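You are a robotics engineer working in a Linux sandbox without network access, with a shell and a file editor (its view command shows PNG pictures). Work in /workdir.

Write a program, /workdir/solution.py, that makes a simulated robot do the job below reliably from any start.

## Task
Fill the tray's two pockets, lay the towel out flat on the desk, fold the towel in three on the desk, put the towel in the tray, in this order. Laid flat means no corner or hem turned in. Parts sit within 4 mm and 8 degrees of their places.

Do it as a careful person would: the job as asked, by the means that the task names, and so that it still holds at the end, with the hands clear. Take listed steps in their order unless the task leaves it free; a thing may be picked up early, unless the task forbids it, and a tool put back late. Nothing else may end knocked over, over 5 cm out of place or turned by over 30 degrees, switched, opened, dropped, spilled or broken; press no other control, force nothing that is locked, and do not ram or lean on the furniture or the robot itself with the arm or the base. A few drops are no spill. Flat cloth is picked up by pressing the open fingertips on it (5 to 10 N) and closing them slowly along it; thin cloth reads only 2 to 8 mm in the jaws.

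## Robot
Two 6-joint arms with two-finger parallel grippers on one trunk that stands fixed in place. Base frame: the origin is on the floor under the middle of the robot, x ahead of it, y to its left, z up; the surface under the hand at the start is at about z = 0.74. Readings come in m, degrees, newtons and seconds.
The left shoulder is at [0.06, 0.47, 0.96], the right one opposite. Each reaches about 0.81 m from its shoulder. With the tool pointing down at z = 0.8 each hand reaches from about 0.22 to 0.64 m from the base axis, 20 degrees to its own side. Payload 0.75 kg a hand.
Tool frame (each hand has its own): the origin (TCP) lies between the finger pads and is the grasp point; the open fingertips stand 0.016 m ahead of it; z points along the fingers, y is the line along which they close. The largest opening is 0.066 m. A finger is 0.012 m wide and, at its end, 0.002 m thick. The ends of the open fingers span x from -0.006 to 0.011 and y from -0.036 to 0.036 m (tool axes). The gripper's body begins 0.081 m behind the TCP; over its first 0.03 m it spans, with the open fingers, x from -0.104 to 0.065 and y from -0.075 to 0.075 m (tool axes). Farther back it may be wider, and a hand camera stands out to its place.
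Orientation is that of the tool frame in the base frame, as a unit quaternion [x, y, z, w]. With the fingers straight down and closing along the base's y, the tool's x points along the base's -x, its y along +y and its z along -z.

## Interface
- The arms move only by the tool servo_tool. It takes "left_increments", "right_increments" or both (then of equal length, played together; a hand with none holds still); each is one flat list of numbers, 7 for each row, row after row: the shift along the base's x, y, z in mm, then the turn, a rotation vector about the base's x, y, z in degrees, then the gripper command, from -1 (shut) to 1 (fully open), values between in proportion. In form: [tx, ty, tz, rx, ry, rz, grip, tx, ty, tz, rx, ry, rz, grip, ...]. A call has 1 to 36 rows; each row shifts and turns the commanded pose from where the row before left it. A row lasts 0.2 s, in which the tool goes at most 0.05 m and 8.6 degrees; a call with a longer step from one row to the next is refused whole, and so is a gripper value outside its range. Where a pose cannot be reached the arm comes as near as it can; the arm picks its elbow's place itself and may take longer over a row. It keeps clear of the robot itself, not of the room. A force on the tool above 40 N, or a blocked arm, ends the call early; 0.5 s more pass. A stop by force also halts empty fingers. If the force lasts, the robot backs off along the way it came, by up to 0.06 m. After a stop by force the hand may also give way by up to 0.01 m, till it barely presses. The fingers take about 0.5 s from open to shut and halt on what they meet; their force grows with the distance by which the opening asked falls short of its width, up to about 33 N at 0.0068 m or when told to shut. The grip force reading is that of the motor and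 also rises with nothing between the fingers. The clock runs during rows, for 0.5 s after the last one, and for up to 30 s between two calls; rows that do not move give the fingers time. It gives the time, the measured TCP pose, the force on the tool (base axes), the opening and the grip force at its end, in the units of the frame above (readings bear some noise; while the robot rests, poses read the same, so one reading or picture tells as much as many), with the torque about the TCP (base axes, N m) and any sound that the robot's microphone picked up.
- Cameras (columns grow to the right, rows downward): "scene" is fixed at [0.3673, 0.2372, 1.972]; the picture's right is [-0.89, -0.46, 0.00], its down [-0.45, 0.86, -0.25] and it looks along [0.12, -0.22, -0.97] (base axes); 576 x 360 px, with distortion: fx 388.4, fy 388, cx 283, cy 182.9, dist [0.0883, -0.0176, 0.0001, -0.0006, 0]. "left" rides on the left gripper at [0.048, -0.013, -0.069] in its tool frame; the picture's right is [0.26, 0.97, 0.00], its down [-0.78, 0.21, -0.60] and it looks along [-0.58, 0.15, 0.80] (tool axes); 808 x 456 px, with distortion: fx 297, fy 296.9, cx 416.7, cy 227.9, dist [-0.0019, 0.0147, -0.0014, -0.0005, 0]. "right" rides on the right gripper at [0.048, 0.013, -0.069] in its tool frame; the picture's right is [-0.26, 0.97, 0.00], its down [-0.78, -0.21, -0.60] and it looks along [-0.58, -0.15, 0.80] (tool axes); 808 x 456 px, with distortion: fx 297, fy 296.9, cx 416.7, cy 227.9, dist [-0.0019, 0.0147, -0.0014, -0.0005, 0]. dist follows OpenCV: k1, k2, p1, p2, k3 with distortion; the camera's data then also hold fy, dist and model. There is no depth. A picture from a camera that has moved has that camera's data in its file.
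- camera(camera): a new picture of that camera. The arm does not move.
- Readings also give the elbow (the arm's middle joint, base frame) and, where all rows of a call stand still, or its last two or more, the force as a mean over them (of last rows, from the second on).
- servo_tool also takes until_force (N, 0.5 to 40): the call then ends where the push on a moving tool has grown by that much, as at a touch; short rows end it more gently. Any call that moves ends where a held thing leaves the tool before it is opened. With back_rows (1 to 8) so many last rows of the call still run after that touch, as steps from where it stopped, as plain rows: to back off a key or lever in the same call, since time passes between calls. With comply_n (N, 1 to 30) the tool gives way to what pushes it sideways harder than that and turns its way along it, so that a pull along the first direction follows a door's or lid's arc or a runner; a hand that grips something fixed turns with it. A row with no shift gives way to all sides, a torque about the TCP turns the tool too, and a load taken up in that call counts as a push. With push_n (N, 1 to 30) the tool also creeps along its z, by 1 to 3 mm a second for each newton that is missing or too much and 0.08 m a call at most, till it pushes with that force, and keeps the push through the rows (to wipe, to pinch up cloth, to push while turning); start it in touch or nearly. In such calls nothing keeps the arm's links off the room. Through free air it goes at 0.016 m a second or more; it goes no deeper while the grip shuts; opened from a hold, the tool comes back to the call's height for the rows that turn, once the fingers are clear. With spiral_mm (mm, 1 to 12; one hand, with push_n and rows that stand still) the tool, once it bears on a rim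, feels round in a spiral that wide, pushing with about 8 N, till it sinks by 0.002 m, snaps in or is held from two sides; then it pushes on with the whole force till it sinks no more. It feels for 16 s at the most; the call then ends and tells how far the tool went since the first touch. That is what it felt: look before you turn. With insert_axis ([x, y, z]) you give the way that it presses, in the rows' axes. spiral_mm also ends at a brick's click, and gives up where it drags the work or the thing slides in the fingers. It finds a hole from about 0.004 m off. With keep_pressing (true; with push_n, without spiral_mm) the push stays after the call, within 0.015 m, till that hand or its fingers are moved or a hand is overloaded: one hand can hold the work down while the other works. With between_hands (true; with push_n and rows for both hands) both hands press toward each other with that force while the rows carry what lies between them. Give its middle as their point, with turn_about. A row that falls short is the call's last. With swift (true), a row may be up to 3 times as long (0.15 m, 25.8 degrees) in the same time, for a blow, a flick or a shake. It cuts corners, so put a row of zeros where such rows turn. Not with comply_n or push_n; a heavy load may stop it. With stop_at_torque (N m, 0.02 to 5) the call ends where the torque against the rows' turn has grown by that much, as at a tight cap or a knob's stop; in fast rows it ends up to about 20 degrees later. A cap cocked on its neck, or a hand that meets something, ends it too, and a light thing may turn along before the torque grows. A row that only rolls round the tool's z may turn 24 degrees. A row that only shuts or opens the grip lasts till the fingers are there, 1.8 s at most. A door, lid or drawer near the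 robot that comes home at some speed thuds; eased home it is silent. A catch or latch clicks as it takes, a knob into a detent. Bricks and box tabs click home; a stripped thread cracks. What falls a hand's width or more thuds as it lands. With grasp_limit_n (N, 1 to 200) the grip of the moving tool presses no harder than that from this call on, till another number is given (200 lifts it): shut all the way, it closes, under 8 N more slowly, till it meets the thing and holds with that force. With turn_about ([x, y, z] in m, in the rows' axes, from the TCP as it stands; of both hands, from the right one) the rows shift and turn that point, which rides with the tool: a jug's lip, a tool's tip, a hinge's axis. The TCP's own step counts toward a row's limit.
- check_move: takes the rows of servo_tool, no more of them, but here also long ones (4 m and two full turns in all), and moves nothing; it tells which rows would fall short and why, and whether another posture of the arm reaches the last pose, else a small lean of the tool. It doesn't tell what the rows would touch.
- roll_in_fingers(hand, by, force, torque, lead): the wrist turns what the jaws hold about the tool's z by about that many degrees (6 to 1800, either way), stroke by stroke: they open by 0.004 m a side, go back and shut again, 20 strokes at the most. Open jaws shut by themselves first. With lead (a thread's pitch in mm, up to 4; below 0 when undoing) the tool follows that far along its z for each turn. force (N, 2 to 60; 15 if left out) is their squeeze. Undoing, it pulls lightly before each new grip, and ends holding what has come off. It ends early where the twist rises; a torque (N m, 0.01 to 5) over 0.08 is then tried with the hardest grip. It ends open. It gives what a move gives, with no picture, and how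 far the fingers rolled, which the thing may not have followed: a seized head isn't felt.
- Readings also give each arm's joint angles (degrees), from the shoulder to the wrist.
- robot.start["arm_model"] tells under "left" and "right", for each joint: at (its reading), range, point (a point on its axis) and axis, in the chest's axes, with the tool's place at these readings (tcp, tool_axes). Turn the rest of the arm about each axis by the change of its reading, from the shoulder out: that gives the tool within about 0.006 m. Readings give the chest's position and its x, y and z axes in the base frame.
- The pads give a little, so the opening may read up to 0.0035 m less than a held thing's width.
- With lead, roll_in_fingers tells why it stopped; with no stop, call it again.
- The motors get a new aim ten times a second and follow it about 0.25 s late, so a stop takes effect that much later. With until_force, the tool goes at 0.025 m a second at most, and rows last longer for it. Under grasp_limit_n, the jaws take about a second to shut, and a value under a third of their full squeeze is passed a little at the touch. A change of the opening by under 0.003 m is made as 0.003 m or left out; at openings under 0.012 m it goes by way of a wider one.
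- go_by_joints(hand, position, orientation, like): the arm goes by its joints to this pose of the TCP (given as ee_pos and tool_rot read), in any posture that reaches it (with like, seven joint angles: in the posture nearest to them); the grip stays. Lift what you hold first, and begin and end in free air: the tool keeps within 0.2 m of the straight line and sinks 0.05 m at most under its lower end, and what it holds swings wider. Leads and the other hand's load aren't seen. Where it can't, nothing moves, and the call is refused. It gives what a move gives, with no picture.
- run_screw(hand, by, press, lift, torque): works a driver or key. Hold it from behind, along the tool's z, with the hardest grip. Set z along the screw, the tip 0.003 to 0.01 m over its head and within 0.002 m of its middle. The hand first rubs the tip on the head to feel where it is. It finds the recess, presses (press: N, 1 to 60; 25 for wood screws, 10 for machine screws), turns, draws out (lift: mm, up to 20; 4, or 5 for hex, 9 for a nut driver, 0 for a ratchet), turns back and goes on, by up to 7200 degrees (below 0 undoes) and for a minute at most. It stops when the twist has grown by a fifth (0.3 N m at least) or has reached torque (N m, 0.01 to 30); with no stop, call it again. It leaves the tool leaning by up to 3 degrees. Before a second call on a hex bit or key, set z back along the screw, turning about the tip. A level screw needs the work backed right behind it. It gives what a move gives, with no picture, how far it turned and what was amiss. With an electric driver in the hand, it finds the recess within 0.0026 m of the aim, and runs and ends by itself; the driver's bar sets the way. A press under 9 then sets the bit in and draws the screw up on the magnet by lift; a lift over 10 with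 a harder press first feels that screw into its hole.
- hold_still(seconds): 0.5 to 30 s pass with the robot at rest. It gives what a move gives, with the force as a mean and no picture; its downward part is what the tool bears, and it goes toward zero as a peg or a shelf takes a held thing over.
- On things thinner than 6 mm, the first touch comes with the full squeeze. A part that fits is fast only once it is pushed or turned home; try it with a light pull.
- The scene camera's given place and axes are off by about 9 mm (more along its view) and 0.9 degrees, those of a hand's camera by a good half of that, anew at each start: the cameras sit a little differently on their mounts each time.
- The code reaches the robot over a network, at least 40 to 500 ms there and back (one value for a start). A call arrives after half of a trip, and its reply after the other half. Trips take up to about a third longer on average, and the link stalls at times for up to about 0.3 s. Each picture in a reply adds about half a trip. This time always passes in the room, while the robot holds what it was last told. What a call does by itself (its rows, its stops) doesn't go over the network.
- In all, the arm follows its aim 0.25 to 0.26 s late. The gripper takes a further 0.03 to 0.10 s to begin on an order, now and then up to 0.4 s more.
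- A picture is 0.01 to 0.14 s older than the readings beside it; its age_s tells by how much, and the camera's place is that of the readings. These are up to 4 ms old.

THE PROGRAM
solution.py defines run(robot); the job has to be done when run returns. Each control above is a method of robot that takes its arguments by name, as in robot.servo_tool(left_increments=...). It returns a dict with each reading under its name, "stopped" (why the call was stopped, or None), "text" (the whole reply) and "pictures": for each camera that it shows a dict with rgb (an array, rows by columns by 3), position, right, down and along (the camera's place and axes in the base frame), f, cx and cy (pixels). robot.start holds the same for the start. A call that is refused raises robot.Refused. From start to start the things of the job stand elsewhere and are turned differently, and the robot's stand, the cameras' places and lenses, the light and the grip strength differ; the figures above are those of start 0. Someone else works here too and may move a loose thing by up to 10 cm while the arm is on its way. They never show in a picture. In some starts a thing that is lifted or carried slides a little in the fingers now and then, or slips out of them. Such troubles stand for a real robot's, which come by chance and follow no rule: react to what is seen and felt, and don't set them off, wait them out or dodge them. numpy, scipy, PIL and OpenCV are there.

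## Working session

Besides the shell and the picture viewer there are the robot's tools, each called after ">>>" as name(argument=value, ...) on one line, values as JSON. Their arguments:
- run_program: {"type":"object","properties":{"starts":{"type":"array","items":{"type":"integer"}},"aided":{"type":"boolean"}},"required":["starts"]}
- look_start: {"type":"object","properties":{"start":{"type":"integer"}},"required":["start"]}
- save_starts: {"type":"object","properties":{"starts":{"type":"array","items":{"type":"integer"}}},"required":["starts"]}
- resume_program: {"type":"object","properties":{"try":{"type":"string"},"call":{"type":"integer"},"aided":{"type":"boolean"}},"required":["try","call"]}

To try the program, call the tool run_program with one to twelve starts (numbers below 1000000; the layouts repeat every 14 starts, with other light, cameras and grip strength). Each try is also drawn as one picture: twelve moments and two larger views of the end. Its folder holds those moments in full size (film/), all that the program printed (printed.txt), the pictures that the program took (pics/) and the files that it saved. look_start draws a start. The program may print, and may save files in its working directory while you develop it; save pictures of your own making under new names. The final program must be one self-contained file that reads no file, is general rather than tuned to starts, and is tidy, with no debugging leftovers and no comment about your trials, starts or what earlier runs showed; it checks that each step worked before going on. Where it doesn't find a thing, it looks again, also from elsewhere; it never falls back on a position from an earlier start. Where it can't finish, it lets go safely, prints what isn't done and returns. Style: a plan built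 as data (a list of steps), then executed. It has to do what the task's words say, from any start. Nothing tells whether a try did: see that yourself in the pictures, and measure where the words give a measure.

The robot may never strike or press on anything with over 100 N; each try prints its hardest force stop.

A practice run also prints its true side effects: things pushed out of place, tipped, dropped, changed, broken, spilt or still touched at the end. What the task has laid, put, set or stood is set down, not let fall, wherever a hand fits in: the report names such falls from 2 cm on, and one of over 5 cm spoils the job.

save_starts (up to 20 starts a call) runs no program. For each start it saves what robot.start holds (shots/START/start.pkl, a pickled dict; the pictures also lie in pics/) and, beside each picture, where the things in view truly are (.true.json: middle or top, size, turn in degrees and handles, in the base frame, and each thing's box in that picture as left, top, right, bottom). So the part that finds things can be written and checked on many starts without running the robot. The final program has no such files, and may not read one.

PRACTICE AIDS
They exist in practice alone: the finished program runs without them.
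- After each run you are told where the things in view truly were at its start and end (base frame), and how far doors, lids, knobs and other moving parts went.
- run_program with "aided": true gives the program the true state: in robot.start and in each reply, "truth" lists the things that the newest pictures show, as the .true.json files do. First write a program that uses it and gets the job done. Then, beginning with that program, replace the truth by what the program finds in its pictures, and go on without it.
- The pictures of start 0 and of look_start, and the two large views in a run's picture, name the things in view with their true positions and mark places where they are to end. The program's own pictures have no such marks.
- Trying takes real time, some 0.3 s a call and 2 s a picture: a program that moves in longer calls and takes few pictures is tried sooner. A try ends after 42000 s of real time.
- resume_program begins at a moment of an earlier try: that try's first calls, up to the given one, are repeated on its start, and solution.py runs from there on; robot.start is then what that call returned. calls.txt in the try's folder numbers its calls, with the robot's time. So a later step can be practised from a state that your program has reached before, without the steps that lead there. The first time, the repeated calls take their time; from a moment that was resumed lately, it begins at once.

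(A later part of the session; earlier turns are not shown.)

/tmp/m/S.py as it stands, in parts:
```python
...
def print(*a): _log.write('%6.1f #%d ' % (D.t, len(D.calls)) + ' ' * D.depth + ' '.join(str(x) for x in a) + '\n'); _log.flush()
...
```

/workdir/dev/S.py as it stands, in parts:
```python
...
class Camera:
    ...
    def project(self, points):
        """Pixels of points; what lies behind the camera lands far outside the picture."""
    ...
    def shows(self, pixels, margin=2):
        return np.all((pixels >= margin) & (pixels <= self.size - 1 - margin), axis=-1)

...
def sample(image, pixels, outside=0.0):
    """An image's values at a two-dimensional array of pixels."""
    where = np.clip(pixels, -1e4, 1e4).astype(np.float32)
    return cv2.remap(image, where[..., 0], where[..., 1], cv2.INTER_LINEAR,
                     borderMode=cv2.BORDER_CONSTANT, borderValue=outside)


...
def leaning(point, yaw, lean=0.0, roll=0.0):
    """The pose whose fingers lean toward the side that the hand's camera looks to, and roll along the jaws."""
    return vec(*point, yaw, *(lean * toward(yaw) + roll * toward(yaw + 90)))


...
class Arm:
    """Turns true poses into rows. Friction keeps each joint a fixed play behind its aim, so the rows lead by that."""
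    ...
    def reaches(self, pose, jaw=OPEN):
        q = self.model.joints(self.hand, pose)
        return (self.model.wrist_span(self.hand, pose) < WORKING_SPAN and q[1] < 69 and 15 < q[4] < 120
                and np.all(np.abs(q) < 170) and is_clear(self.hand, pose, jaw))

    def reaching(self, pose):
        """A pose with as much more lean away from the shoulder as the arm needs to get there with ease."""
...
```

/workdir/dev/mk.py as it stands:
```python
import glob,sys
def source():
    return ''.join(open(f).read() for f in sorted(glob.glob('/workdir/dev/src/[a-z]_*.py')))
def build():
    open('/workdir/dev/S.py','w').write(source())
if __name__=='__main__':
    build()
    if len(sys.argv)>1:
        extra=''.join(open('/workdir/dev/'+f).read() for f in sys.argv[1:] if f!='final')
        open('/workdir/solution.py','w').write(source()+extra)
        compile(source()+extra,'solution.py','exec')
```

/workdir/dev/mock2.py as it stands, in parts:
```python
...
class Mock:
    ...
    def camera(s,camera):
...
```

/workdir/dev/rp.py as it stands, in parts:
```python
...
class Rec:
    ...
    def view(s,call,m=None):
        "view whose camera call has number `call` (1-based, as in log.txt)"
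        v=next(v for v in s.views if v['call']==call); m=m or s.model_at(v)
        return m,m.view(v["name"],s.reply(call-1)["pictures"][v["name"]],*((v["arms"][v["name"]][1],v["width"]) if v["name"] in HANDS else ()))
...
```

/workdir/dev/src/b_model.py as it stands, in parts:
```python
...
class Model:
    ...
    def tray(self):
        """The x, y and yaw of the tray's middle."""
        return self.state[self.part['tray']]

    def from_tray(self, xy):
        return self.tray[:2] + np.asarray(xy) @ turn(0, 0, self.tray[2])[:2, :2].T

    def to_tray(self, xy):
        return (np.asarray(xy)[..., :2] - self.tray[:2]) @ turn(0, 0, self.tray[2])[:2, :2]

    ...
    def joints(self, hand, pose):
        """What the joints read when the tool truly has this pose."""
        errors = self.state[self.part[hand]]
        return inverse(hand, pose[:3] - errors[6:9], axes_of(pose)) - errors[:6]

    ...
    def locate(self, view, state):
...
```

```bash
cd /workdir; cat dev/src/b_model.py | sed -n 1,349p
```

```text
# ---------------------------------------------------------------- the tray and the fingers

# In the tray's own frame x runs from the pocket block toward the towel's bay.
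TRAY_HALF = vec(0.2, 0.1)
TRAY_WALL = 0.006
RIM_Z, BLOCK_Z, POCKET_EDGE_Z, TRAY_FLOOR_Z = 0.774, 0.7665, 0.7647, 0.745
BLOCK_END = -0.128
ROUND_POCKET, ROUND_POCKET_RADIUS = vec(-0.161, 0.048), 0.022
SLOT, SLOT_HALF = vec(-0.161, -0.038), vec(0.0152, 0.036)

# A finger's outline in the tool frame, from its outer root over its tip to its inner root,
# with y counted outward from the pad.
FINGER = np.array([[16.8, 16.2, -20.0], [9.6, 0.25, 15.5], [-0.2, -0.1, 14.7], [-12.4, 3.2, -20.0]]) / 1000

ON_DESK, ON_TRAY, ON_TOOL = range(3)


def edge(frame, start, end, light, count):
    """Samples of an edge: rows of (frame, point, point a little along, point a little to the light side)."""
    start, end = vec(*start), vec(*end)
    points = start + np.linspace(0.04, 0.96, count)[:, None] * (end - start)
    return np.c_[np.full(count, frame), points, points + 1e-4 * unit(end - start), points + 1e-4 * vec(*light)]


def box_side(frame, centre, half, axis, sign, z, light, count):
    out = np.eye(2)[axis] * sign
    middle, along = centre + out * half, np.eye(2)[1 - axis] * half
    return edge(frame, (*(middle - along), z), (*(middle + along), z), (*(out * light), 0), count)


def tray_edges(eye):
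    """The tray's edges between light and dark wood, as seen from a point of its own frame."""
    edges = []
    block = vec((BLOCK_END - TRAY_HALF[0] + TRAY_WALL) / 2, 0)
    block_half = vec(BLOCK_END - block[0], TRAY_HALF[1] - TRAY_WALL)
    close = norm(eye - vec(*block, BLOCK_Z)) < 0.5
    for axis in (0, 1):
        for sign in (-1, 1):
            outside = sign * eye[axis] > TRAY_HALF[axis]
            edges.append(box_side(ON_TRAY, 0, TRAY_HALF, axis, sign, DESK_Z if outside else RIM_Z, 1, 20 + 14 * axis))
            outside = sign * (eye[axis] - block[axis]) > block_half[axis]
            if (axis, sign) == (0, 1):
                edges.append(box_side(ON_TRAY, block, block_half, axis, sign, BLOCK_Z, -1, 20))
            elif close:
                edges.append(box_side(ON_TRAY, block, block_half, axis, sign, RIM_Z if outside else BLOCK_Z,
                                      -1, 20 - 13 * axis))
            if close:
                edges.append(box_side(ON_TRAY, SLOT, SLOT_HALF, axis, sign, POCKET_EDGE_Z, 1, 10 - 5 * axis))
    for angle in range(0, 360 * int(close), 18):
        point = ROUND_POCKET + ROUND_POCKET_RADIUS * toward(angle)
        edges.append(edge(ON_TRAY, (*point, POCKET_EDGE_Z), (*(point + 1e-4 * toward(angle + 90)), POCKET_EDGE_Z),
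                          (*toward(angle), 0), 1))
    return np.concatenate(edges)


def finger_outlines(width):
    return [(FINGER + vec(0, width / 2, 0)) * vec(1, sign, 1) for sign in (-1, 1)]


def finger_edges(width):
    edges = []
    for sign, (root, outer, inner, heel) in zip((-1, 1), finger_outlines(width)):
        edges += [edge(ON_TOOL, outer, root, (1, 0, 0), 12), edge(ON_TOOL, outer, inner, (0, 0, 1), 5),
                  edge(ON_TOOL, inner, heel, (-1, -sign, 0), 12)]
    return np.concatenate(edges)


# ---------------------------------------------------------------- calibration

DESK_COLOUR = vec(200, 155, 85)


def wood_lightness(rgb):
    return np.log(np.maximum(rgb[..., 0] + rgb[..., 1] - 1.5 * rgb[..., 2], 0) + 15)


@dataclass
class View:
    """A picture, white-balanced, with the calibrated camera and tool pose that belong to it."""
    name: str
    rgb: np.ndarray
    raw: Camera
    joints: np.ndarray
    width: float
    camera: Camera = None
    tool: tuple = None
    hidden: np.ndarray = None


class Model:
    """Estimates the errors of arms and cameras and the places of desk and tray from edges in pictures.

    An arm has six joint offsets, a shift, and a turn and a shift of its camera's mount. The
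    last six numbers of the state are the small errors of one picture alone.
    """
    ARM = [0.6, 0.3, 0.3, 2.5, 2.5, 2.5] + [0.008] * 3 + [0.6] * 3 + [0.005] * 3
    SPREADS = {'left': ARM, 'right': ARM, 'scene': [0.7] * 3 + [0.007] * 3, 'desk': [0.015, 0.015, 0.002, 0.002],
               'tray': [0.01, 0.01, 2.0], 'picture': [0.12] * 3 + [0.0004] * 3}

    def __init__(self, start):
        ends = np.cumsum([len(s) for s in self.SPREADS.values()])
        self.part = {name: np.arange(end - len(s), end) for (name, s), end in zip(self.SPREADS.items(), ends)}
        self.scale = np.concatenate(list(self.SPREADS.values()))
        self.state = np.zeros(len(self.scale))
        self.cov = np.diag(self.scale ** 2)
        self.gain = {}
        self.random = np.random.default_rng(0)
        self.mount = {}
        for hand in HANDS:
            camera, axes = Camera.of(start['pictures'][hand]), quaternion_axes(start[hand + '_tool_rot'])
            self.mount[hand] = (axes.T @ (camera.place - start[hand + '_ee_pos']), axes.T @ camera.axes)

    @property
    def desk(self):
        """The near right and the far left corner of the desk's top."""
        middle, half = self.state[self.part['desk']].reshape(2, 2)
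        return np.array([middle - half, middle + half])

    @property
    def tray(self):
        """The x, y and yaw of the tray's middle."""
        return self.state[self.part['tray']]

    def from_tray(self, xy):
        return self.tray[:2] + np.asarray(xy) @ turn(0, 0, self.tray[2])[:2, :2].T

    def to_tray(self, xy):
        return (np.asarray(xy)[..., :2] - self.tray[:2]) @ turn(0, 0, self.tray[2])[:2, :2]

    def on_desk(self, xy, margin=0.0):
        xy = np.asarray(xy)[..., :2]
        return np.all((xy > self.desk[0] + margin) & (xy < self.desk[1] - margin), axis=-1)

    def over_tray(self, xy, margin=0.0):
        return np.all(np.abs(self.to_tray(xy)) < TRAY_HALF + margin, axis=-1)

    def assume(self, name, values):
        """Takes a fresh rough estimate of one part and forgets what was known of it."""
        index = self.part[name]
        self.state[index] = values
        self.cov[index, :] = self.cov[:, index] = 0
        self.cov[index, index] = self.scale[index] ** 2

    def tool(self, hand, joints, state=None):
        """Where the tool truly is when the joints read so."""
        errors = (self.state if state is None else state)[self.part[hand]]
        point, axes = forward(hand, joints + errors[:6])
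        return point + errors[6:9], axes

    def joints(self, hand, pose):
        """What the joints read when the tool truly has this pose."""
        errors = self.state[self.part[hand]]
        return inverse(hand, pose[:3] - errors[6:9], axes_of(pose)) - errors[:6]

    def wrist_span(self, hand, pose):
        """How far the arm has to stretch from shoulder to wrist for a pose."""
        shoulder = SHOULDER[hand] + self.state[self.part[hand]][6:9]
        return norm(pose[:3] - WRIST_TO_TCP * axes_of(pose)[:, 2] - shoulder)

    def view(self, name, picture, joints=None, width=0.0):
        rgb = picture['rgb'].astype(np.float32)
        view = View(name, rgb, Camera.of(picture), joints, width)
        self.locate(view, self.state)
        if name not in self.gain:
            colours, seen = from_above(view, Grid((0.3, -0.45), (0.7, 0.45), 0.01), DESK_Z)
            colours = colours[seen]
            warm = colours[colours[:, 0] > np.median(colours[:, 0])]
            self.gain[name] = (DESK_COLOUR / np.median(warm, axis=0)).astype(np.float32)
        rgb *= self.gain[name]
        return view

    def poses(self, view, state):
        if view.name not in HANDS:
            errors = state[self.part['scene']]
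            return view.raw.at(view.raw.place + errors[3:], view.raw.axes @ turn(*errors[:3])), None
        errors, own = state[self.part[view.name]], state[self.part['picture']]
        point, axes = self.tool(view.name, view.joints, state)
        point, axes = point + own[3:], axes @ turn(*own[:3])
        place, mount = self.mount[view.name]
        return view.raw.at(point + axes @ (place + errors[12:]), axes @ mount @ turn(*errors[9:12])), (point, axes)

    def locate(self, view, state):
        view.camera, view.tool = self.poses(view, state)
        view.hidden = np.zeros(view.rgb.shape[:2], np.uint8)
        if view.tool is not None:
            for outline in finger_outlines(view.width):
                root, outer, inner, heel = view.camera.project(view.tool[0] + outline @ view.tool[1].T)
                shape = [outer + 2000 * unit(root - outer), outer, inner, inner + 2000 * unit(heel - inner)]
                cv2.fillPoly(view.hidden, [np.round(shape).astype(np.int32)], 1)
            view.hidden = cv2.dilate(view.hidden, np.ones((7, 7), np.uint8))

    def pixels(self, view, edges, state, columns=slice(1, 4)):
        camera, tool = self.poses(view, state)
        points = edges[:, columns].copy()
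        desk, tray = state[self.part['desk']], state[self.part['tray']]
        on = edges[:, 0] == ON_DESK
        points[on, :2] = desk[:2] + (2 * points[on, :2] - 1) * desk[2:]
        on = edges[:, 0] == ON_TRAY
        points[on] = points[on] @ turn(0, 0, tray[2]).T + vec(*tray[:2], 0)
        if tool is not None:
            on = edges[:, 0] == ON_TOOL
            points[on] = points[on] @ tool[1].T + tool[0]
        return camera.project(points)

    def room_edges(self, eye):
        """The edges of the tray and those of the desk that neither tray nor platform hides."""
        edges = [tray_edges(vec(*self.to_tray(eye), eye[2]))]
        low, span = self.desk[0], self.desk[1] - self.desk[0]
        for axis in (0, 1):
            for sign in (-1, 1):
                bound = self.desk[int(sign > 0), axis]
                if sign * (eye[axis] - bound) < 0 and (axis == 1 or bound > PLATFORM_END + 0.02):
                    side = box_side(ON_DESK, 0.5, 0.5, axis, sign, DESK_Z, -1, 56 - 20 * axis)
                    points = np.c_[low + side[:, 1:3] * span, side[:, 3]]
                    sight = points + (eye - points) * (RIM_Z - DESK_Z) / (eye[2] - DESK_Z)
                    edges.append(side[~self.over_tray(sight, 0.006)])
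        return np.concatenate(edges)

    def fit_fingers(self, view):
        return self.fit(view, finger_edges(view.width), view.rgb[..., 0] + 15, lambda: 0 * view.hidden)

    def fit_room(self, view, covered=0):
        self.locate(view, self.state)
        return self.fit(view, self.room_edges(view.camera.place), np.exp(wood_lightness(view.rgb)),
                        lambda: view.hidden | covered)

    def fit(self, view, edges, image, blocked):
        """Matches known edges in a picture and refines the whole state; False if they do not fit."""
        edges = edges[view.camera.shows(self.pixels(view, edges, self.state), 4)]
        if len(edges) < 20:
            return False
        image = cv2.GaussianBlur(image, (0, 0), 0.7)
        free = np.concatenate([self.part[name] for name in (view.name, 'desk', 'tray', 'picture')])
        state, information = self.state.copy(), np.linalg.inv(self.cov)
        for radius in (None, 6.0, 3.0, 2.0) if view.name in HANDS else (3.0, 2.0, 2.0):
            pixels = self.pixels(view, edges, state)
            normal = unit(self.pixels(view, edges, state, slice(4, 7)) - pixels)[:, ::-1] * vec(-1, 1)
            normal *= np.sign(np.sum((self.pixels(view, edges, state, slice(7, 10)) - pixels) * normal, 1))[:, None]
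            slope = np.zeros((len(edges), len(state)))
            for k in free:
                step = np.eye(len(state))[k] * self.scale[k] * 1e-3
                slope[:, k] = np.sum((self.pixels(view, edges, state + step) - pixels) * normal, 1) / step[k]
            offsets = np.arange(-(radius or 70) - 2, (radius or 70) + 2.1, 0.5)
            contrast = step_response(image, pixels, normal, offsets, blocked())
            if radius is None:
                state += self.search(contrast, offsets, slope)
            else:
                found, shifts = strongest(contrast[:, 4:-4], offsets[4:-4])
                change = np.zeros(len(state))
                for _ in range(5):
                    misses = shifts - slope @ change
                    weights = 0.7 * found / (1 + (misses / (0.35 * radius)) ** 2)
                    updated = information + slope.T @ (slope * weights[:, None])
                    change = np.linalg.solve(updated, slope.T @ (weights * shifts) - information @ (state - self.state))
                state += change
            self.locate(view, state)
        usable = view.camera.shows(pixels) & (sample(blocked(), pixels[None])[0] == 0)
        matches = np.sum(usable & found & (np.abs(misses) < 1))
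        if matches < max(15, 0.55 * usable.sum()):
            self.locate(view, self.state)
            return False
        self.state, self.cov = state, np.linalg.inv(updated)
        self.assume('picture', 0.0)
        return True

    def search(self, contrast, offsets, slope):
        """The change of state, within what is still uncertain, that brings most samples onto edges."""
        root = np.linalg.cholesky(self.cov)
        directions = np.linalg.svd(slope @ root, full_matrices=False)[2][:12]
        effect = slope @ root @ directions.T
        mean, cov, rows = np.zeros(len(directions)), np.eye(len(directions)), np.arange(len(slope))
        for blur in (8, 8, 6, 5, 4, 3, 2, 1.5):
            merit = np.clip(ndimage.gaussian_filter1d(contrast, 2 * blur, axis=1) * 5 * blur, 0, 0.4)
            draws = mean + self.random.standard_normal((1200, len(mean))) @ np.linalg.cholesky(cov).T
            columns = np.clip(np.round(2 * (draws @ effect.T - offsets[0])).astype(int), 0, len(offsets) - 1)
            best = draws[np.argsort(0.15 * np.sum(draws ** 2, 1) - merit[rows, columns].sum(1))[:60]]
            mean, cov = best.mean(0), 1.5 * np.cov(best.T) + 1e-6 * np.eye(len(mean))
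        return root @ directions.T @ mean


def step_response(image, pixels, normal, offsets, blocked=None):
    """How fast an image brightens along each normal, as a share of its lighter side per half pixel."""
    line = pixels[:, None] + offsets[:, None] * normal[:, None]
    along = (normal[:, ::-1] * vec(-1, 1))[:, None]
    profile = np.mean([sample(image, line + k * along, np.nan) for k in (-2, 0, 2)], 0)
    level = ndimage.maximum_filter1d(np.nan_to_num(profile, nan=1.0), 25, axis=1)
    response = np.nan_to_num(np.gradient(profile, axis=1)) / level
    if blocked is not None:
        response[sample(blocked, line) > 0] = 0
    return response


def strongest(response, offsets, least=0.015):
    """For each row, whether it has a clear peak, and the peak's offset."""
    rows, peak = np.arange(len(response)), response.argmax(1)
    inner = np.clip(peak, 1, len(offsets) - 2)
    before, top, after = (response[rows, inner + k] for k in (-1, 0, 1))
    fraction = np.clip(0.5 * (before - after) / np.minimum(before - 2 * top + after, -1e-9), -0.5, 0.5)
    return (peak == inner) & (top > least) & (before > 0) & (after > 0), offsets[inner] + fraction * (offsets[1] - offsets[0])


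ROOM = Grid((0.1, -0.66), (0.96, 0.66), 0.004)


def from_above(view, grid, z):
    """A picture laid onto a level, and where it truly shows that level."""
    pixels = view.camera.project(grid.points(z))
    return sample(view.rgb, pixels), view.camera.shows(pixels) & (sample(view.hidden, pixels) == 0)


def largest_patch(mask):
    labels, count = ndimage.label(mask)
    return labels == 1 + np.argmax(np.bincount(labels.ravel(), minlength=2)[1:]) if count else mask


def rough_tray(view):
    """The x, y and yaw at which the tray's pattern of dark and light wood fits best, or None."""
    rgb, seen = from_above(view, ROOM, BLOCK_Z)
    seen &= rgb[..., 2] < rgb[..., 0] + 15
    light = seen * np.clip((wood_lightness(rgb) - wood_lightness(DESK_COLOUR) + 0.3) / 0.25, -1, 1)
    patch = Grid((-0.26, -0.26), (0.261, 0.261), ROOM.cell)
    best = (0.0, None)
    for yaw in range(-180, 180, 3):
        own = patch.xy @ turn(0, 0, yaw)[:2, :2]
        whole, inside, around = (np.all(np.abs(own) < TRAY_HALF + k, -1) for k in (0, -TRAY_WALL, 0.025))
        pockets = (norm(own - ROUND_POCKET) < ROUND_POCKET_RADIUS) | np.all(np.abs(own - SLOT) < SLOT_HALF, -1)
        block = inside & (own[..., 0] < BLOCK_END)
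        areas = ((whole & ~block, -0.35), (pockets, -0.15), (block & ~pockets, 0.2), (around & ~whole, 0.3))
        pattern = sum(weight * area / area.sum() for area, weight in areas)
        score = cv2.filter2D(light.astype(np.float32), -1, pattern, borderType=cv2.BORDER_CONSTANT)
        if score.max() > best[0]:
            best = (score.max(), vec(*ROOM.xy.reshape(-1, 2)[score.argmax()], yaw))
    return best[1] if best[0] > 0.36 else None


def rough_desk(view, ignored):
    """The middle and half size of the desk, placed so that the light wood ends most clearly along its sides."""
    rgb, seen = from_above(view, ROOM, DESK_Z)
    usable = ndimage.binary_erosion(seen, iterations=4) & ~ignored
    middles = []
    for axis, values in enumerate((ROOM.xs, ROOM.ys)):
        rise = ndimage.gaussian_filter(wood_lightness(rgb), 1.5, order=(1 - axis, axis))
        band = usable & (np.abs(ROOM.xy[..., 1 - axis] - (0.0, 0.5)[axis]) < (0.4, 0.22)[axis])
        profile = np.sum(np.clip(rise, -0.06, 0.06) * band, 1 - axis) / (band.sum(1 - axis) + 10)
        first, last = (np.interp(values + sign * DESK_HALF[axis], values, profile, 0, 0) for sign in (-1, 1))
        middles.append(values[np.argmax((axis == 1) * first - last)])
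    return vec(*middles, *DESK_HALF)
```

View /workdir/start0/pics/000_scene.png

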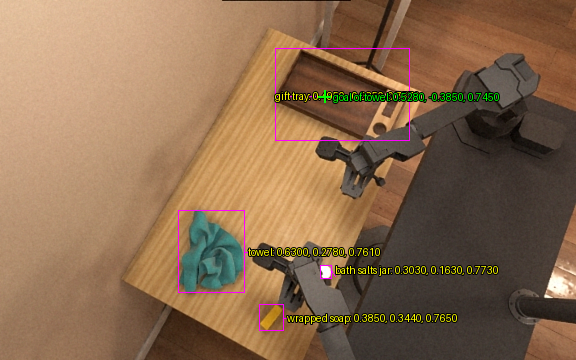

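```bash
cd /workdir; cat dev/sub.py dev/mock2.py; grep -n "def towel_evidence" -A16 dev/src/*.py
cat > dev/t40.py <<'E'
from rp import *
# coverage of the bay from candidate poses
for run in ('018_start72','018_start73','018_start75','018_start76','018_start78','018_start79'):
    R=Rec(run); v=[v for v in R.views if v['name']=='right'][-1]; m,view=R.view(v['call'])
    arm=Arm('right',m,R.start)
    out=[]
    for (dx,dy,z,lean) in ((0,0,1.05,-10),(0.02,0.035,1.05,-16),(0.02,0.04,1.08,-14),(0.0,0.05,1.05,-14),(0.0,0.04,1.05,-20)):
        p=arm.reaching(leaning((*m.from_tray((dx,dy)),z),m.tray[2]-90,lean))
        q=m.joints('right',p); view.joints=q; m.locate(view,m.state)
        c=np.array([(*m.from_tray((x,y)),0.765) for x in (-0.2,0.2) for y in (-0.1,0.1)])
        px=view.camera.project(c)
        out.append('%s top %.0f cam %s q5 %.0f'%(arm.reaches(p),px[:,1].min(),m.to_tray(view.camera.place).round(3),q[4]))
    print(run,m.tray,*out,sep='\n   ')
    for h,p in (('right',leaning((0.36,-0.40,0.94),90,45)),('right',leaning((0.34,-0.42,0.9),95,50))):
        print(arm.reaches(p),m.joints(h,p))
E
cd dev && python3 t40.py
```

```text
def sub(path, pairs):
    path='/workdir/dev/src/'+path if '/' not in path else path
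    s=open(path).read()
    for a,b in pairs:
        if isinstance(a,tuple):
            assert s.count(a[0])==1,(path,a,s.count(a[0]))
            i=s.index(a[0]); j=s.index(a[1],i+1) if a[1] else len(s)
            s=s[:i]+b+s[j:]
        else:
            assert s.count(a)==1,(path,a,s.count(a))
            s=s.replace(a,b)
    open(path,'w').write(s)
import sys,pickle,json,inspect,time; sys.path.insert(0,'/workdir/dev')
import mk,os; mk.build()
os.makedirs('/tmp/m',exist_ok=True); os.chdir('/tmp/m')
open('/tmp/m/S.py','w').write(open('/workdir/solution.py').read()); sys.path.insert(0,'/tmp/m')
import S
from S import *
from builtins import print
from scipy.spatial.transform import Rotation as Rot
np.set_printoptions(precision=3,suppress=True,linewidth=200)
def rect(x0,x1,y0=-0.138,y1=0.139): return [(x0,y0),(x1,y0),(x1,y1),(x0,y1)]
class Mock:
    class Refused(Exception): pass
    def __init__(s,n):
        s.start=pickle.load(open(f'/workdir/shots/{n}/start.pkl','rb')); s.r={k:v for k,v in s.start.items() if k!='pictures'}; s.r['stopped']=None; s.r['text']=''
        s.P={h:(vec(*s.r[h+'_ee_pos']),quaternion_axes(s.r[h+'_tool_rot'])) for h in HANDS}; s.q={h:inverse(h,*s.P[h]) for h in HANDS}
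        s.mount=Model(s.start).mount; s.n=0; s.shape=None; s.after=[]
    def where(s): return '/'.join(f.function for f in inspect.stack()[::-1] if f.filename.endswith('S.py') and f.function not in('go','play','g','call','camera','servo_tool'))
    def servo_tool(s,**kw):
        s.n+=1
        for h in HANDS:
            if h+'_increments' not in kw: continue
            rows=np.array(kw[h+'_increments']).reshape(-1,7); p,R=s.P[h]; msg={}
            for r in rows:
                assert norm(r[:3])<=50 and norm(r[3:6])<=8.6 and abs(r[6])<=1,r
                p=p+r[:3]/1000; R=turn(*r[3:6])@R; q=inverse(h,p,R); pose=pose_of(h,p,R); w=(r[6]+1)*0.033
                if rig.model.wrist_span(h,pose)>0.592: msg['reach']=pose
                if q[4]>122 or q[4]<19 or abs(q[3])>170 or abs(q[5])>170 or q[1]>71: msg['limit']=q.round()
                if np.abs(q-s.q[h]).max()>30: msg['jump']=q.round()
                if not is_clear(h,pose,w): msg['clear']=pose
                s.q[h]=q
            if msg: print(' call',s.n,s.where(),h,msg)
            s.P[h]=(p,R); s.r[h+'_ee_pos']=list(p); s.r[h+'_tool_rot']=Rot.from_matrix(R).as_quat(); s.r[h+'_gripper_width']=max(w,0.004)
        if s.after and ('release' in s.where() or 'drop' in s.where()): s.shape=s.after.pop(0)
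        s.r['time']+=len(rows)*.2+.7; return dict(s.r)
    def hold_still(s,seconds): return dict(s.r)
    def camera(s,camera):
        p=dict(s.start['pictures'][camera])
        if camera in HANDS:
            pt,R=s.P[camera]; A=R@s.mount[camera][1]; p.update(position=pt+R@s.mount[camera][0],right=A[:,0],down=A[:,1],along=A[:,2])
        c=Camera.of(p); H,W=p['rgb'].shape[:2]; v,u=np.mgrid[:H,:W]; g=c.ground(np.c_[u.ravel(),v.ravel()],0.743).reshape(H,W,3)
        shape=s.pulled if s.where().endswith('fold_near_third/look/look') else s.shape
        m=np.zeros((1000,1400),np.uint8); cv2.fillPoly(m,[np.round((np.array(shape)+(0,0.7))*1000).astype(np.int32)[:,::-1]],1)
        t=cv2.remap(m,((g[...,1]+0.7)*1000).astype(np.float32),(g[...,0]*1000).astype(np.float32),cv2.INTER_NEAREST)
        p['rgb']=np.where(t[...,None]>0,(60,150,140),(200,155,85)).astype(np.uint8); return dict(pictures={camera:p})
S.refit_tray=lambda *a: True
S.hanging_offsets=lambda rig: (rig.travel({'left': WATCHING}, OPEN), (0.01,-0.02))[1]
for n in map(int,sys.argv[1:]):
    m=Mock(n); rig=Rig(Recorder(m)); rig.model.gain=dict.fromkeys(('left','right','scene'),np.float32(1)); T={t['name']:t for t in json.load(open(f'/workdir/shots/{n}/pics/000_scene.true.json'))['things']}
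    d=T['desk']['top']; rig.model.assume('desk',(d[0],d[1],*DESK_HALF)); rig.model.assume('tray',(*T['gift tray']['centre'][:2],0))
    c=vec(*T['towel']['centre'][:2]); A=vec(*T['towel']['own_corners'][2][:2]); a=heading(A-c)
    m.shape=[A]+[c+0.1*toward(a+k) for k in range(50,311,20)]; rig.towel=Outline(rig.model,[rig.look('scene')]); m.pulled=rect(0.3,0.57)
    def do(f,shape=None,after=(),*a):
        if shape is not None: m.shape=shape
        m.after=list(after); t=m.r['time']; t0=time.time()
        try: f(rig,*a); print(f.__name__,'ok %.0f s, cpu %.1f'%(m.r['time']-t,time.time()-t0))
        except Trouble as e: print(f.__name__,'TROUBLE',e)
    tail=[(0.37,0.0),(0.47,0.04),(0.6,0.3),(0.5,0.35),(0.38,0.1)]
    do(take_corner,None,[tail])
    do(take_tail,tail)
    do(take_neighbour,[(0.57,0.24),(0.34,0.08),(0.42,-0.03),(0.34,-0.13),(0.58,-0.23)])
    do(spread)
    do(flatten,[(0.34,-0.14),(0.7,-0.1),(0.7,0.11),(0.34,0.137)],[rect(0.28,0.695)])
    do(fold_near_third,None,[rect(0.278,0.57)])
    do(fold_far_third,None,[rect(0.278,0.428)])
    do(check_folds)
    t=T['gift tray']['centre']; do(stow,None,[rect(t[0]-0.1,t[0]+0.177,t[1]-0.075,t[1]+0.075)])
    do(take_corner,None,[tail])
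    do(lay_aside,None,(),'left')
    do(flatten,[(0.34,-0.11),(0.37,-0.14),(0.7,-0.1),(0.7,0.11),(0.34,0.137)],[rect(0.34,0.75),rect(0.28,0.695)])
dev/src/c_parts_sight.py:13:def towel_evidence(view):
dev/src/c_parts_sight.py-14-    """From -1 to 1 for each pixel: how surely it shows the teal towel. The robot's dark grey tells nothing."""
dev/src/c_parts_sight.py-15-    red, green, blue = channels(view, 0.5)
dev/src/c_parts_sight.py-16-    teal = (green + blue - 1.7 * red) / (red + green + blue + 40)
dev/src/c_parts_sight.py-17-    return np.clip((teal - 0.04) / 0.12, 0, 1) * (red < 170) + np.clip((teal + 0.04) / 0.12, -1, 0) * (red > 50)
dev/src/c_parts_sight.py-18-
dev/src/c_parts_sight.py-19-
dev/src/c_parts_sight.py-20-def soap_evidence(view, model):
dev/src/c_parts_sight.py-21-    red, green, blue = channels(view)
dev/src/c_parts_sight.py-22-    return [ramp((green - blue) / (red + green + blue + 30), 0.235, 0.285)]
dev/src/c_parts_sight.py-23-
dev/src/c_parts_sight.py-24-
dev/src/c_parts_sight.py-25-def jar_evidence(view, model):
dev/src/c_parts_sight.py-26-    """The evidence for the jar's body and that for its lid, whose copper is told from the desk's wood alone."""
dev/src/c_parts_sight.py-27-    red, green, blue = channels(view, 1.0)
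dev/src/c_parts_sight.py-28-    total = red + green + blue + 20
dev/src/c_parts_sight.py-29-    grey = np.minimum(ramp(blue / total, 0.218, 0.235), ramp(red, 45, 60))
018_start72
   [ 0.445 -0.333 -0.01 ]
   True top -73 cam [0.012 0.036] q5 88
   True top 28 cam [0.032 0.064] q5 87
   True top 28 cam [0.032 0.071] q5 93
   True top 26 cam [0.012 0.081] q5 86
   True top 50 cam [0.012 0.063] q5 84
True [ -14.035    1.813  124.141   45.86    74.745 -127.319]
True [ -19.858    9.4    127.016   46.063   76.671 -141.938]
018_start73
   [ 0.451 -0.347  0.048]
   True top -73 cam [0.002 0.035] q5 85
   True top 27 cam [0.022 0.062] q5 84
   True top 28 cam [0.022 0.07 ] q5 90
   True top 26 cam [0.002 0.08 ] q5 83
   True top 50 cam [0.002 0.062] q5 81
True [ -12.334   -0.915  127.541   47.937   70.713 -127.224]
True [ -18.487    6.88   130.732   48.378   72.612 -142.582]
018_start75
   [ 0.442 -0.332  0.094]
   True top -70 cam [0.011 0.036] q5 87
   True top 28 cam [0.031 0.063] q5 86
   True top 29 cam [0.031 0.071] q5 92
   True top 27 cam [0.011 0.081] q5 85
   True top 51 cam [0.011 0.062] q5 82
True [ -10.559    1.378  124.863   38.918   72.764 -124.523]
True [ -16.47     8.916  127.953   39.4     74.761 -139.469]
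018_start76
   [ 0.448 -0.34  -0.024]
   True top -68 cam [0.014 0.036] q5 87
   True top 30 cam [0.034 0.063] q5 86
   True top 30 cam [0.034 0.07 ] q5 93
   True top 28 cam [0.014 0.08 ] q5 85
   True top 52 cam [0.014 0.062] q5 83
True [ -12.895    0.653  125.653   46.27    73.172 -119.622]
True [ -18.866    8.326  128.685   46.637   75.109 -134.608]
018_start78
   [ 0.395 -0.328  0.011]
   True top -83 cam [0.009 0.035] q5 85
   True top 20 cam [0.029 0.062] q5 83
   True top 21 cam [0.029 0.069] q5 90
   True top 19 cam [0.009 0.079] q5 83
   True top 43 cam [0.009 0.061] q5 81
True [ -13.351    2.07   124.146   42.73    74.82  -120.715]
True [ -19.142    9.644  126.982   42.899   76.746 -135.256]
018_start79
   [ 0.44  -0.332  0.021]
   True top -59 cam [0.013 0.039] q5 84
   True top 35 cam [0.033 0.065] q5 83
   True top 35 cam [0.033 0.073] q5 90
   True top 34 cam [0.013 0.083] q5 82
   True top 57 cam [0.013 0.064] q5 80
True [ -14.857    0.92   125.243   46.679   71.9   -125.075]
True [ -20.761    8.649  128.088   46.776   73.755 -139.778]
```

```bash
cd /workdir/dev; cat > t41.py <<'E'
from rp import *
import itertools
recs=[]
for run in ('018_start72','018_start73','018_start75','018_start76','018_start78','018_start79'):
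    R=Rec(run); v=[v for v in R.views if v['name']=='right'][-1]; m,view=R.view(v['call']); recs.append((m,view,Arm('right',m,R.start)))
rim=np.concatenate([np.linspace(a,b,40) for a,b in (((-0.115,-0.092),(0.195,-0.092)),((0.195,-0.092),(0.195,0.092)),((0.195,0.092),(-0.115,0.092)),((-0.115,0.092),(-0.115,-0.092)))])
res=[]
for dx,dy,z,yaw,lean in itertools.product((-0.03,0,0.03),(0,0.02,0.04),(1.05,1.1,1.15),(-105,-90,-75),(-16,-12,-8)):
    bad=[];ok=True
    for m,view,arm in recs[::2]:
        p=arm.reaching(leaning((*m.from_tray((dx,dy)),z),m.tray[2]+yaw,lean)); ok&=bool(arm.reaches(p))
        view.joints=m.joints('right',p); m.locate(view,m.state)
        px=view.camera.project(np.c_[m.from_tray(rim),np.full(len(rim),0.765)])
        bad.append(np.mean(~view.camera.shows(px)|(sample(view.hidden,px[None])[0]>0)))
    res.append((max(bad),dx,dy,z,yaw,lean,ok))
for r in sorted(res)[:25]: print(r)
E
python3 t41.py
```

```text
(np.float64(0.05625), 0.03, 0, 1.15, -75, -8, True)
(np.float64(0.075), 0.03, 0, 1.15, -105, -16, True)
(np.float64(0.075), 0.03, 0.02, 1.15, -105, -16, True)
(np.float64(0.075), 0.03, 0.04, 1.15, -105, -12, True)
(np.float64(0.075), 0.03, 0.04, 1.15, -90, -8, True)
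(np.float64(0.0875), 0, 0, 1.15, -75, -8, True)
(np.float64(0.0875), 0.03, 0.02, 1.15, -90, -12, True)
(np.float64(0.0875), 0.03, 0.02, 1.15, -75, -8, True)
(np.float64(0.0875), 0.03, 0.04, 1.15, -75, -8, True)
(np.float64(0.09375), 0, 0.02, 1.15, -105, -16, True)
(np.float64(0.09375), 0.03, 0, 1.15, -90, -12, True)
(np.float64(0.09375), 0.03, 0.02, 1.15, -105, -12, True)
(np.float64(0.1), 0, 0.02, 1.15, -90, -12, True)
(np.float64(0.1), 0, 0.04, 1.15, -105, -16, True)
(np.float64(0.1), 0.03, 0, 1.15, -90, -16, True)
(np.float64(0.1), 0.03, 0, 1.15, -75, -12, True)
(np.float64(0.1), 0.03, 0.02, 1.15, -75, -12, True)
(np.float64(0.1), 0.03, 0.04, 1.15, -75, -12, True)
(np.float64(0.10625), 0, 0.02, 1.15, -75, -8, True)
(np.float64(0.10625), 0, 0.04, 1.15, -90, -8, True)
(np.float64(0.10625), 0.03, 0, 1.1, -90, -16, True)
(np.float64(0.10625), 0.03, 0.02, 1.1, -90, -12, True)
(np.float64(0.10625), 0.03, 0.02, 1.1, -75, -8, True)
(np.float64(0.10625), 0.03, 0.04, 1.15, -105, -16, True)
(np.float64(0.1125), -0.03, 0, 1.15, -75, -8, True)
```

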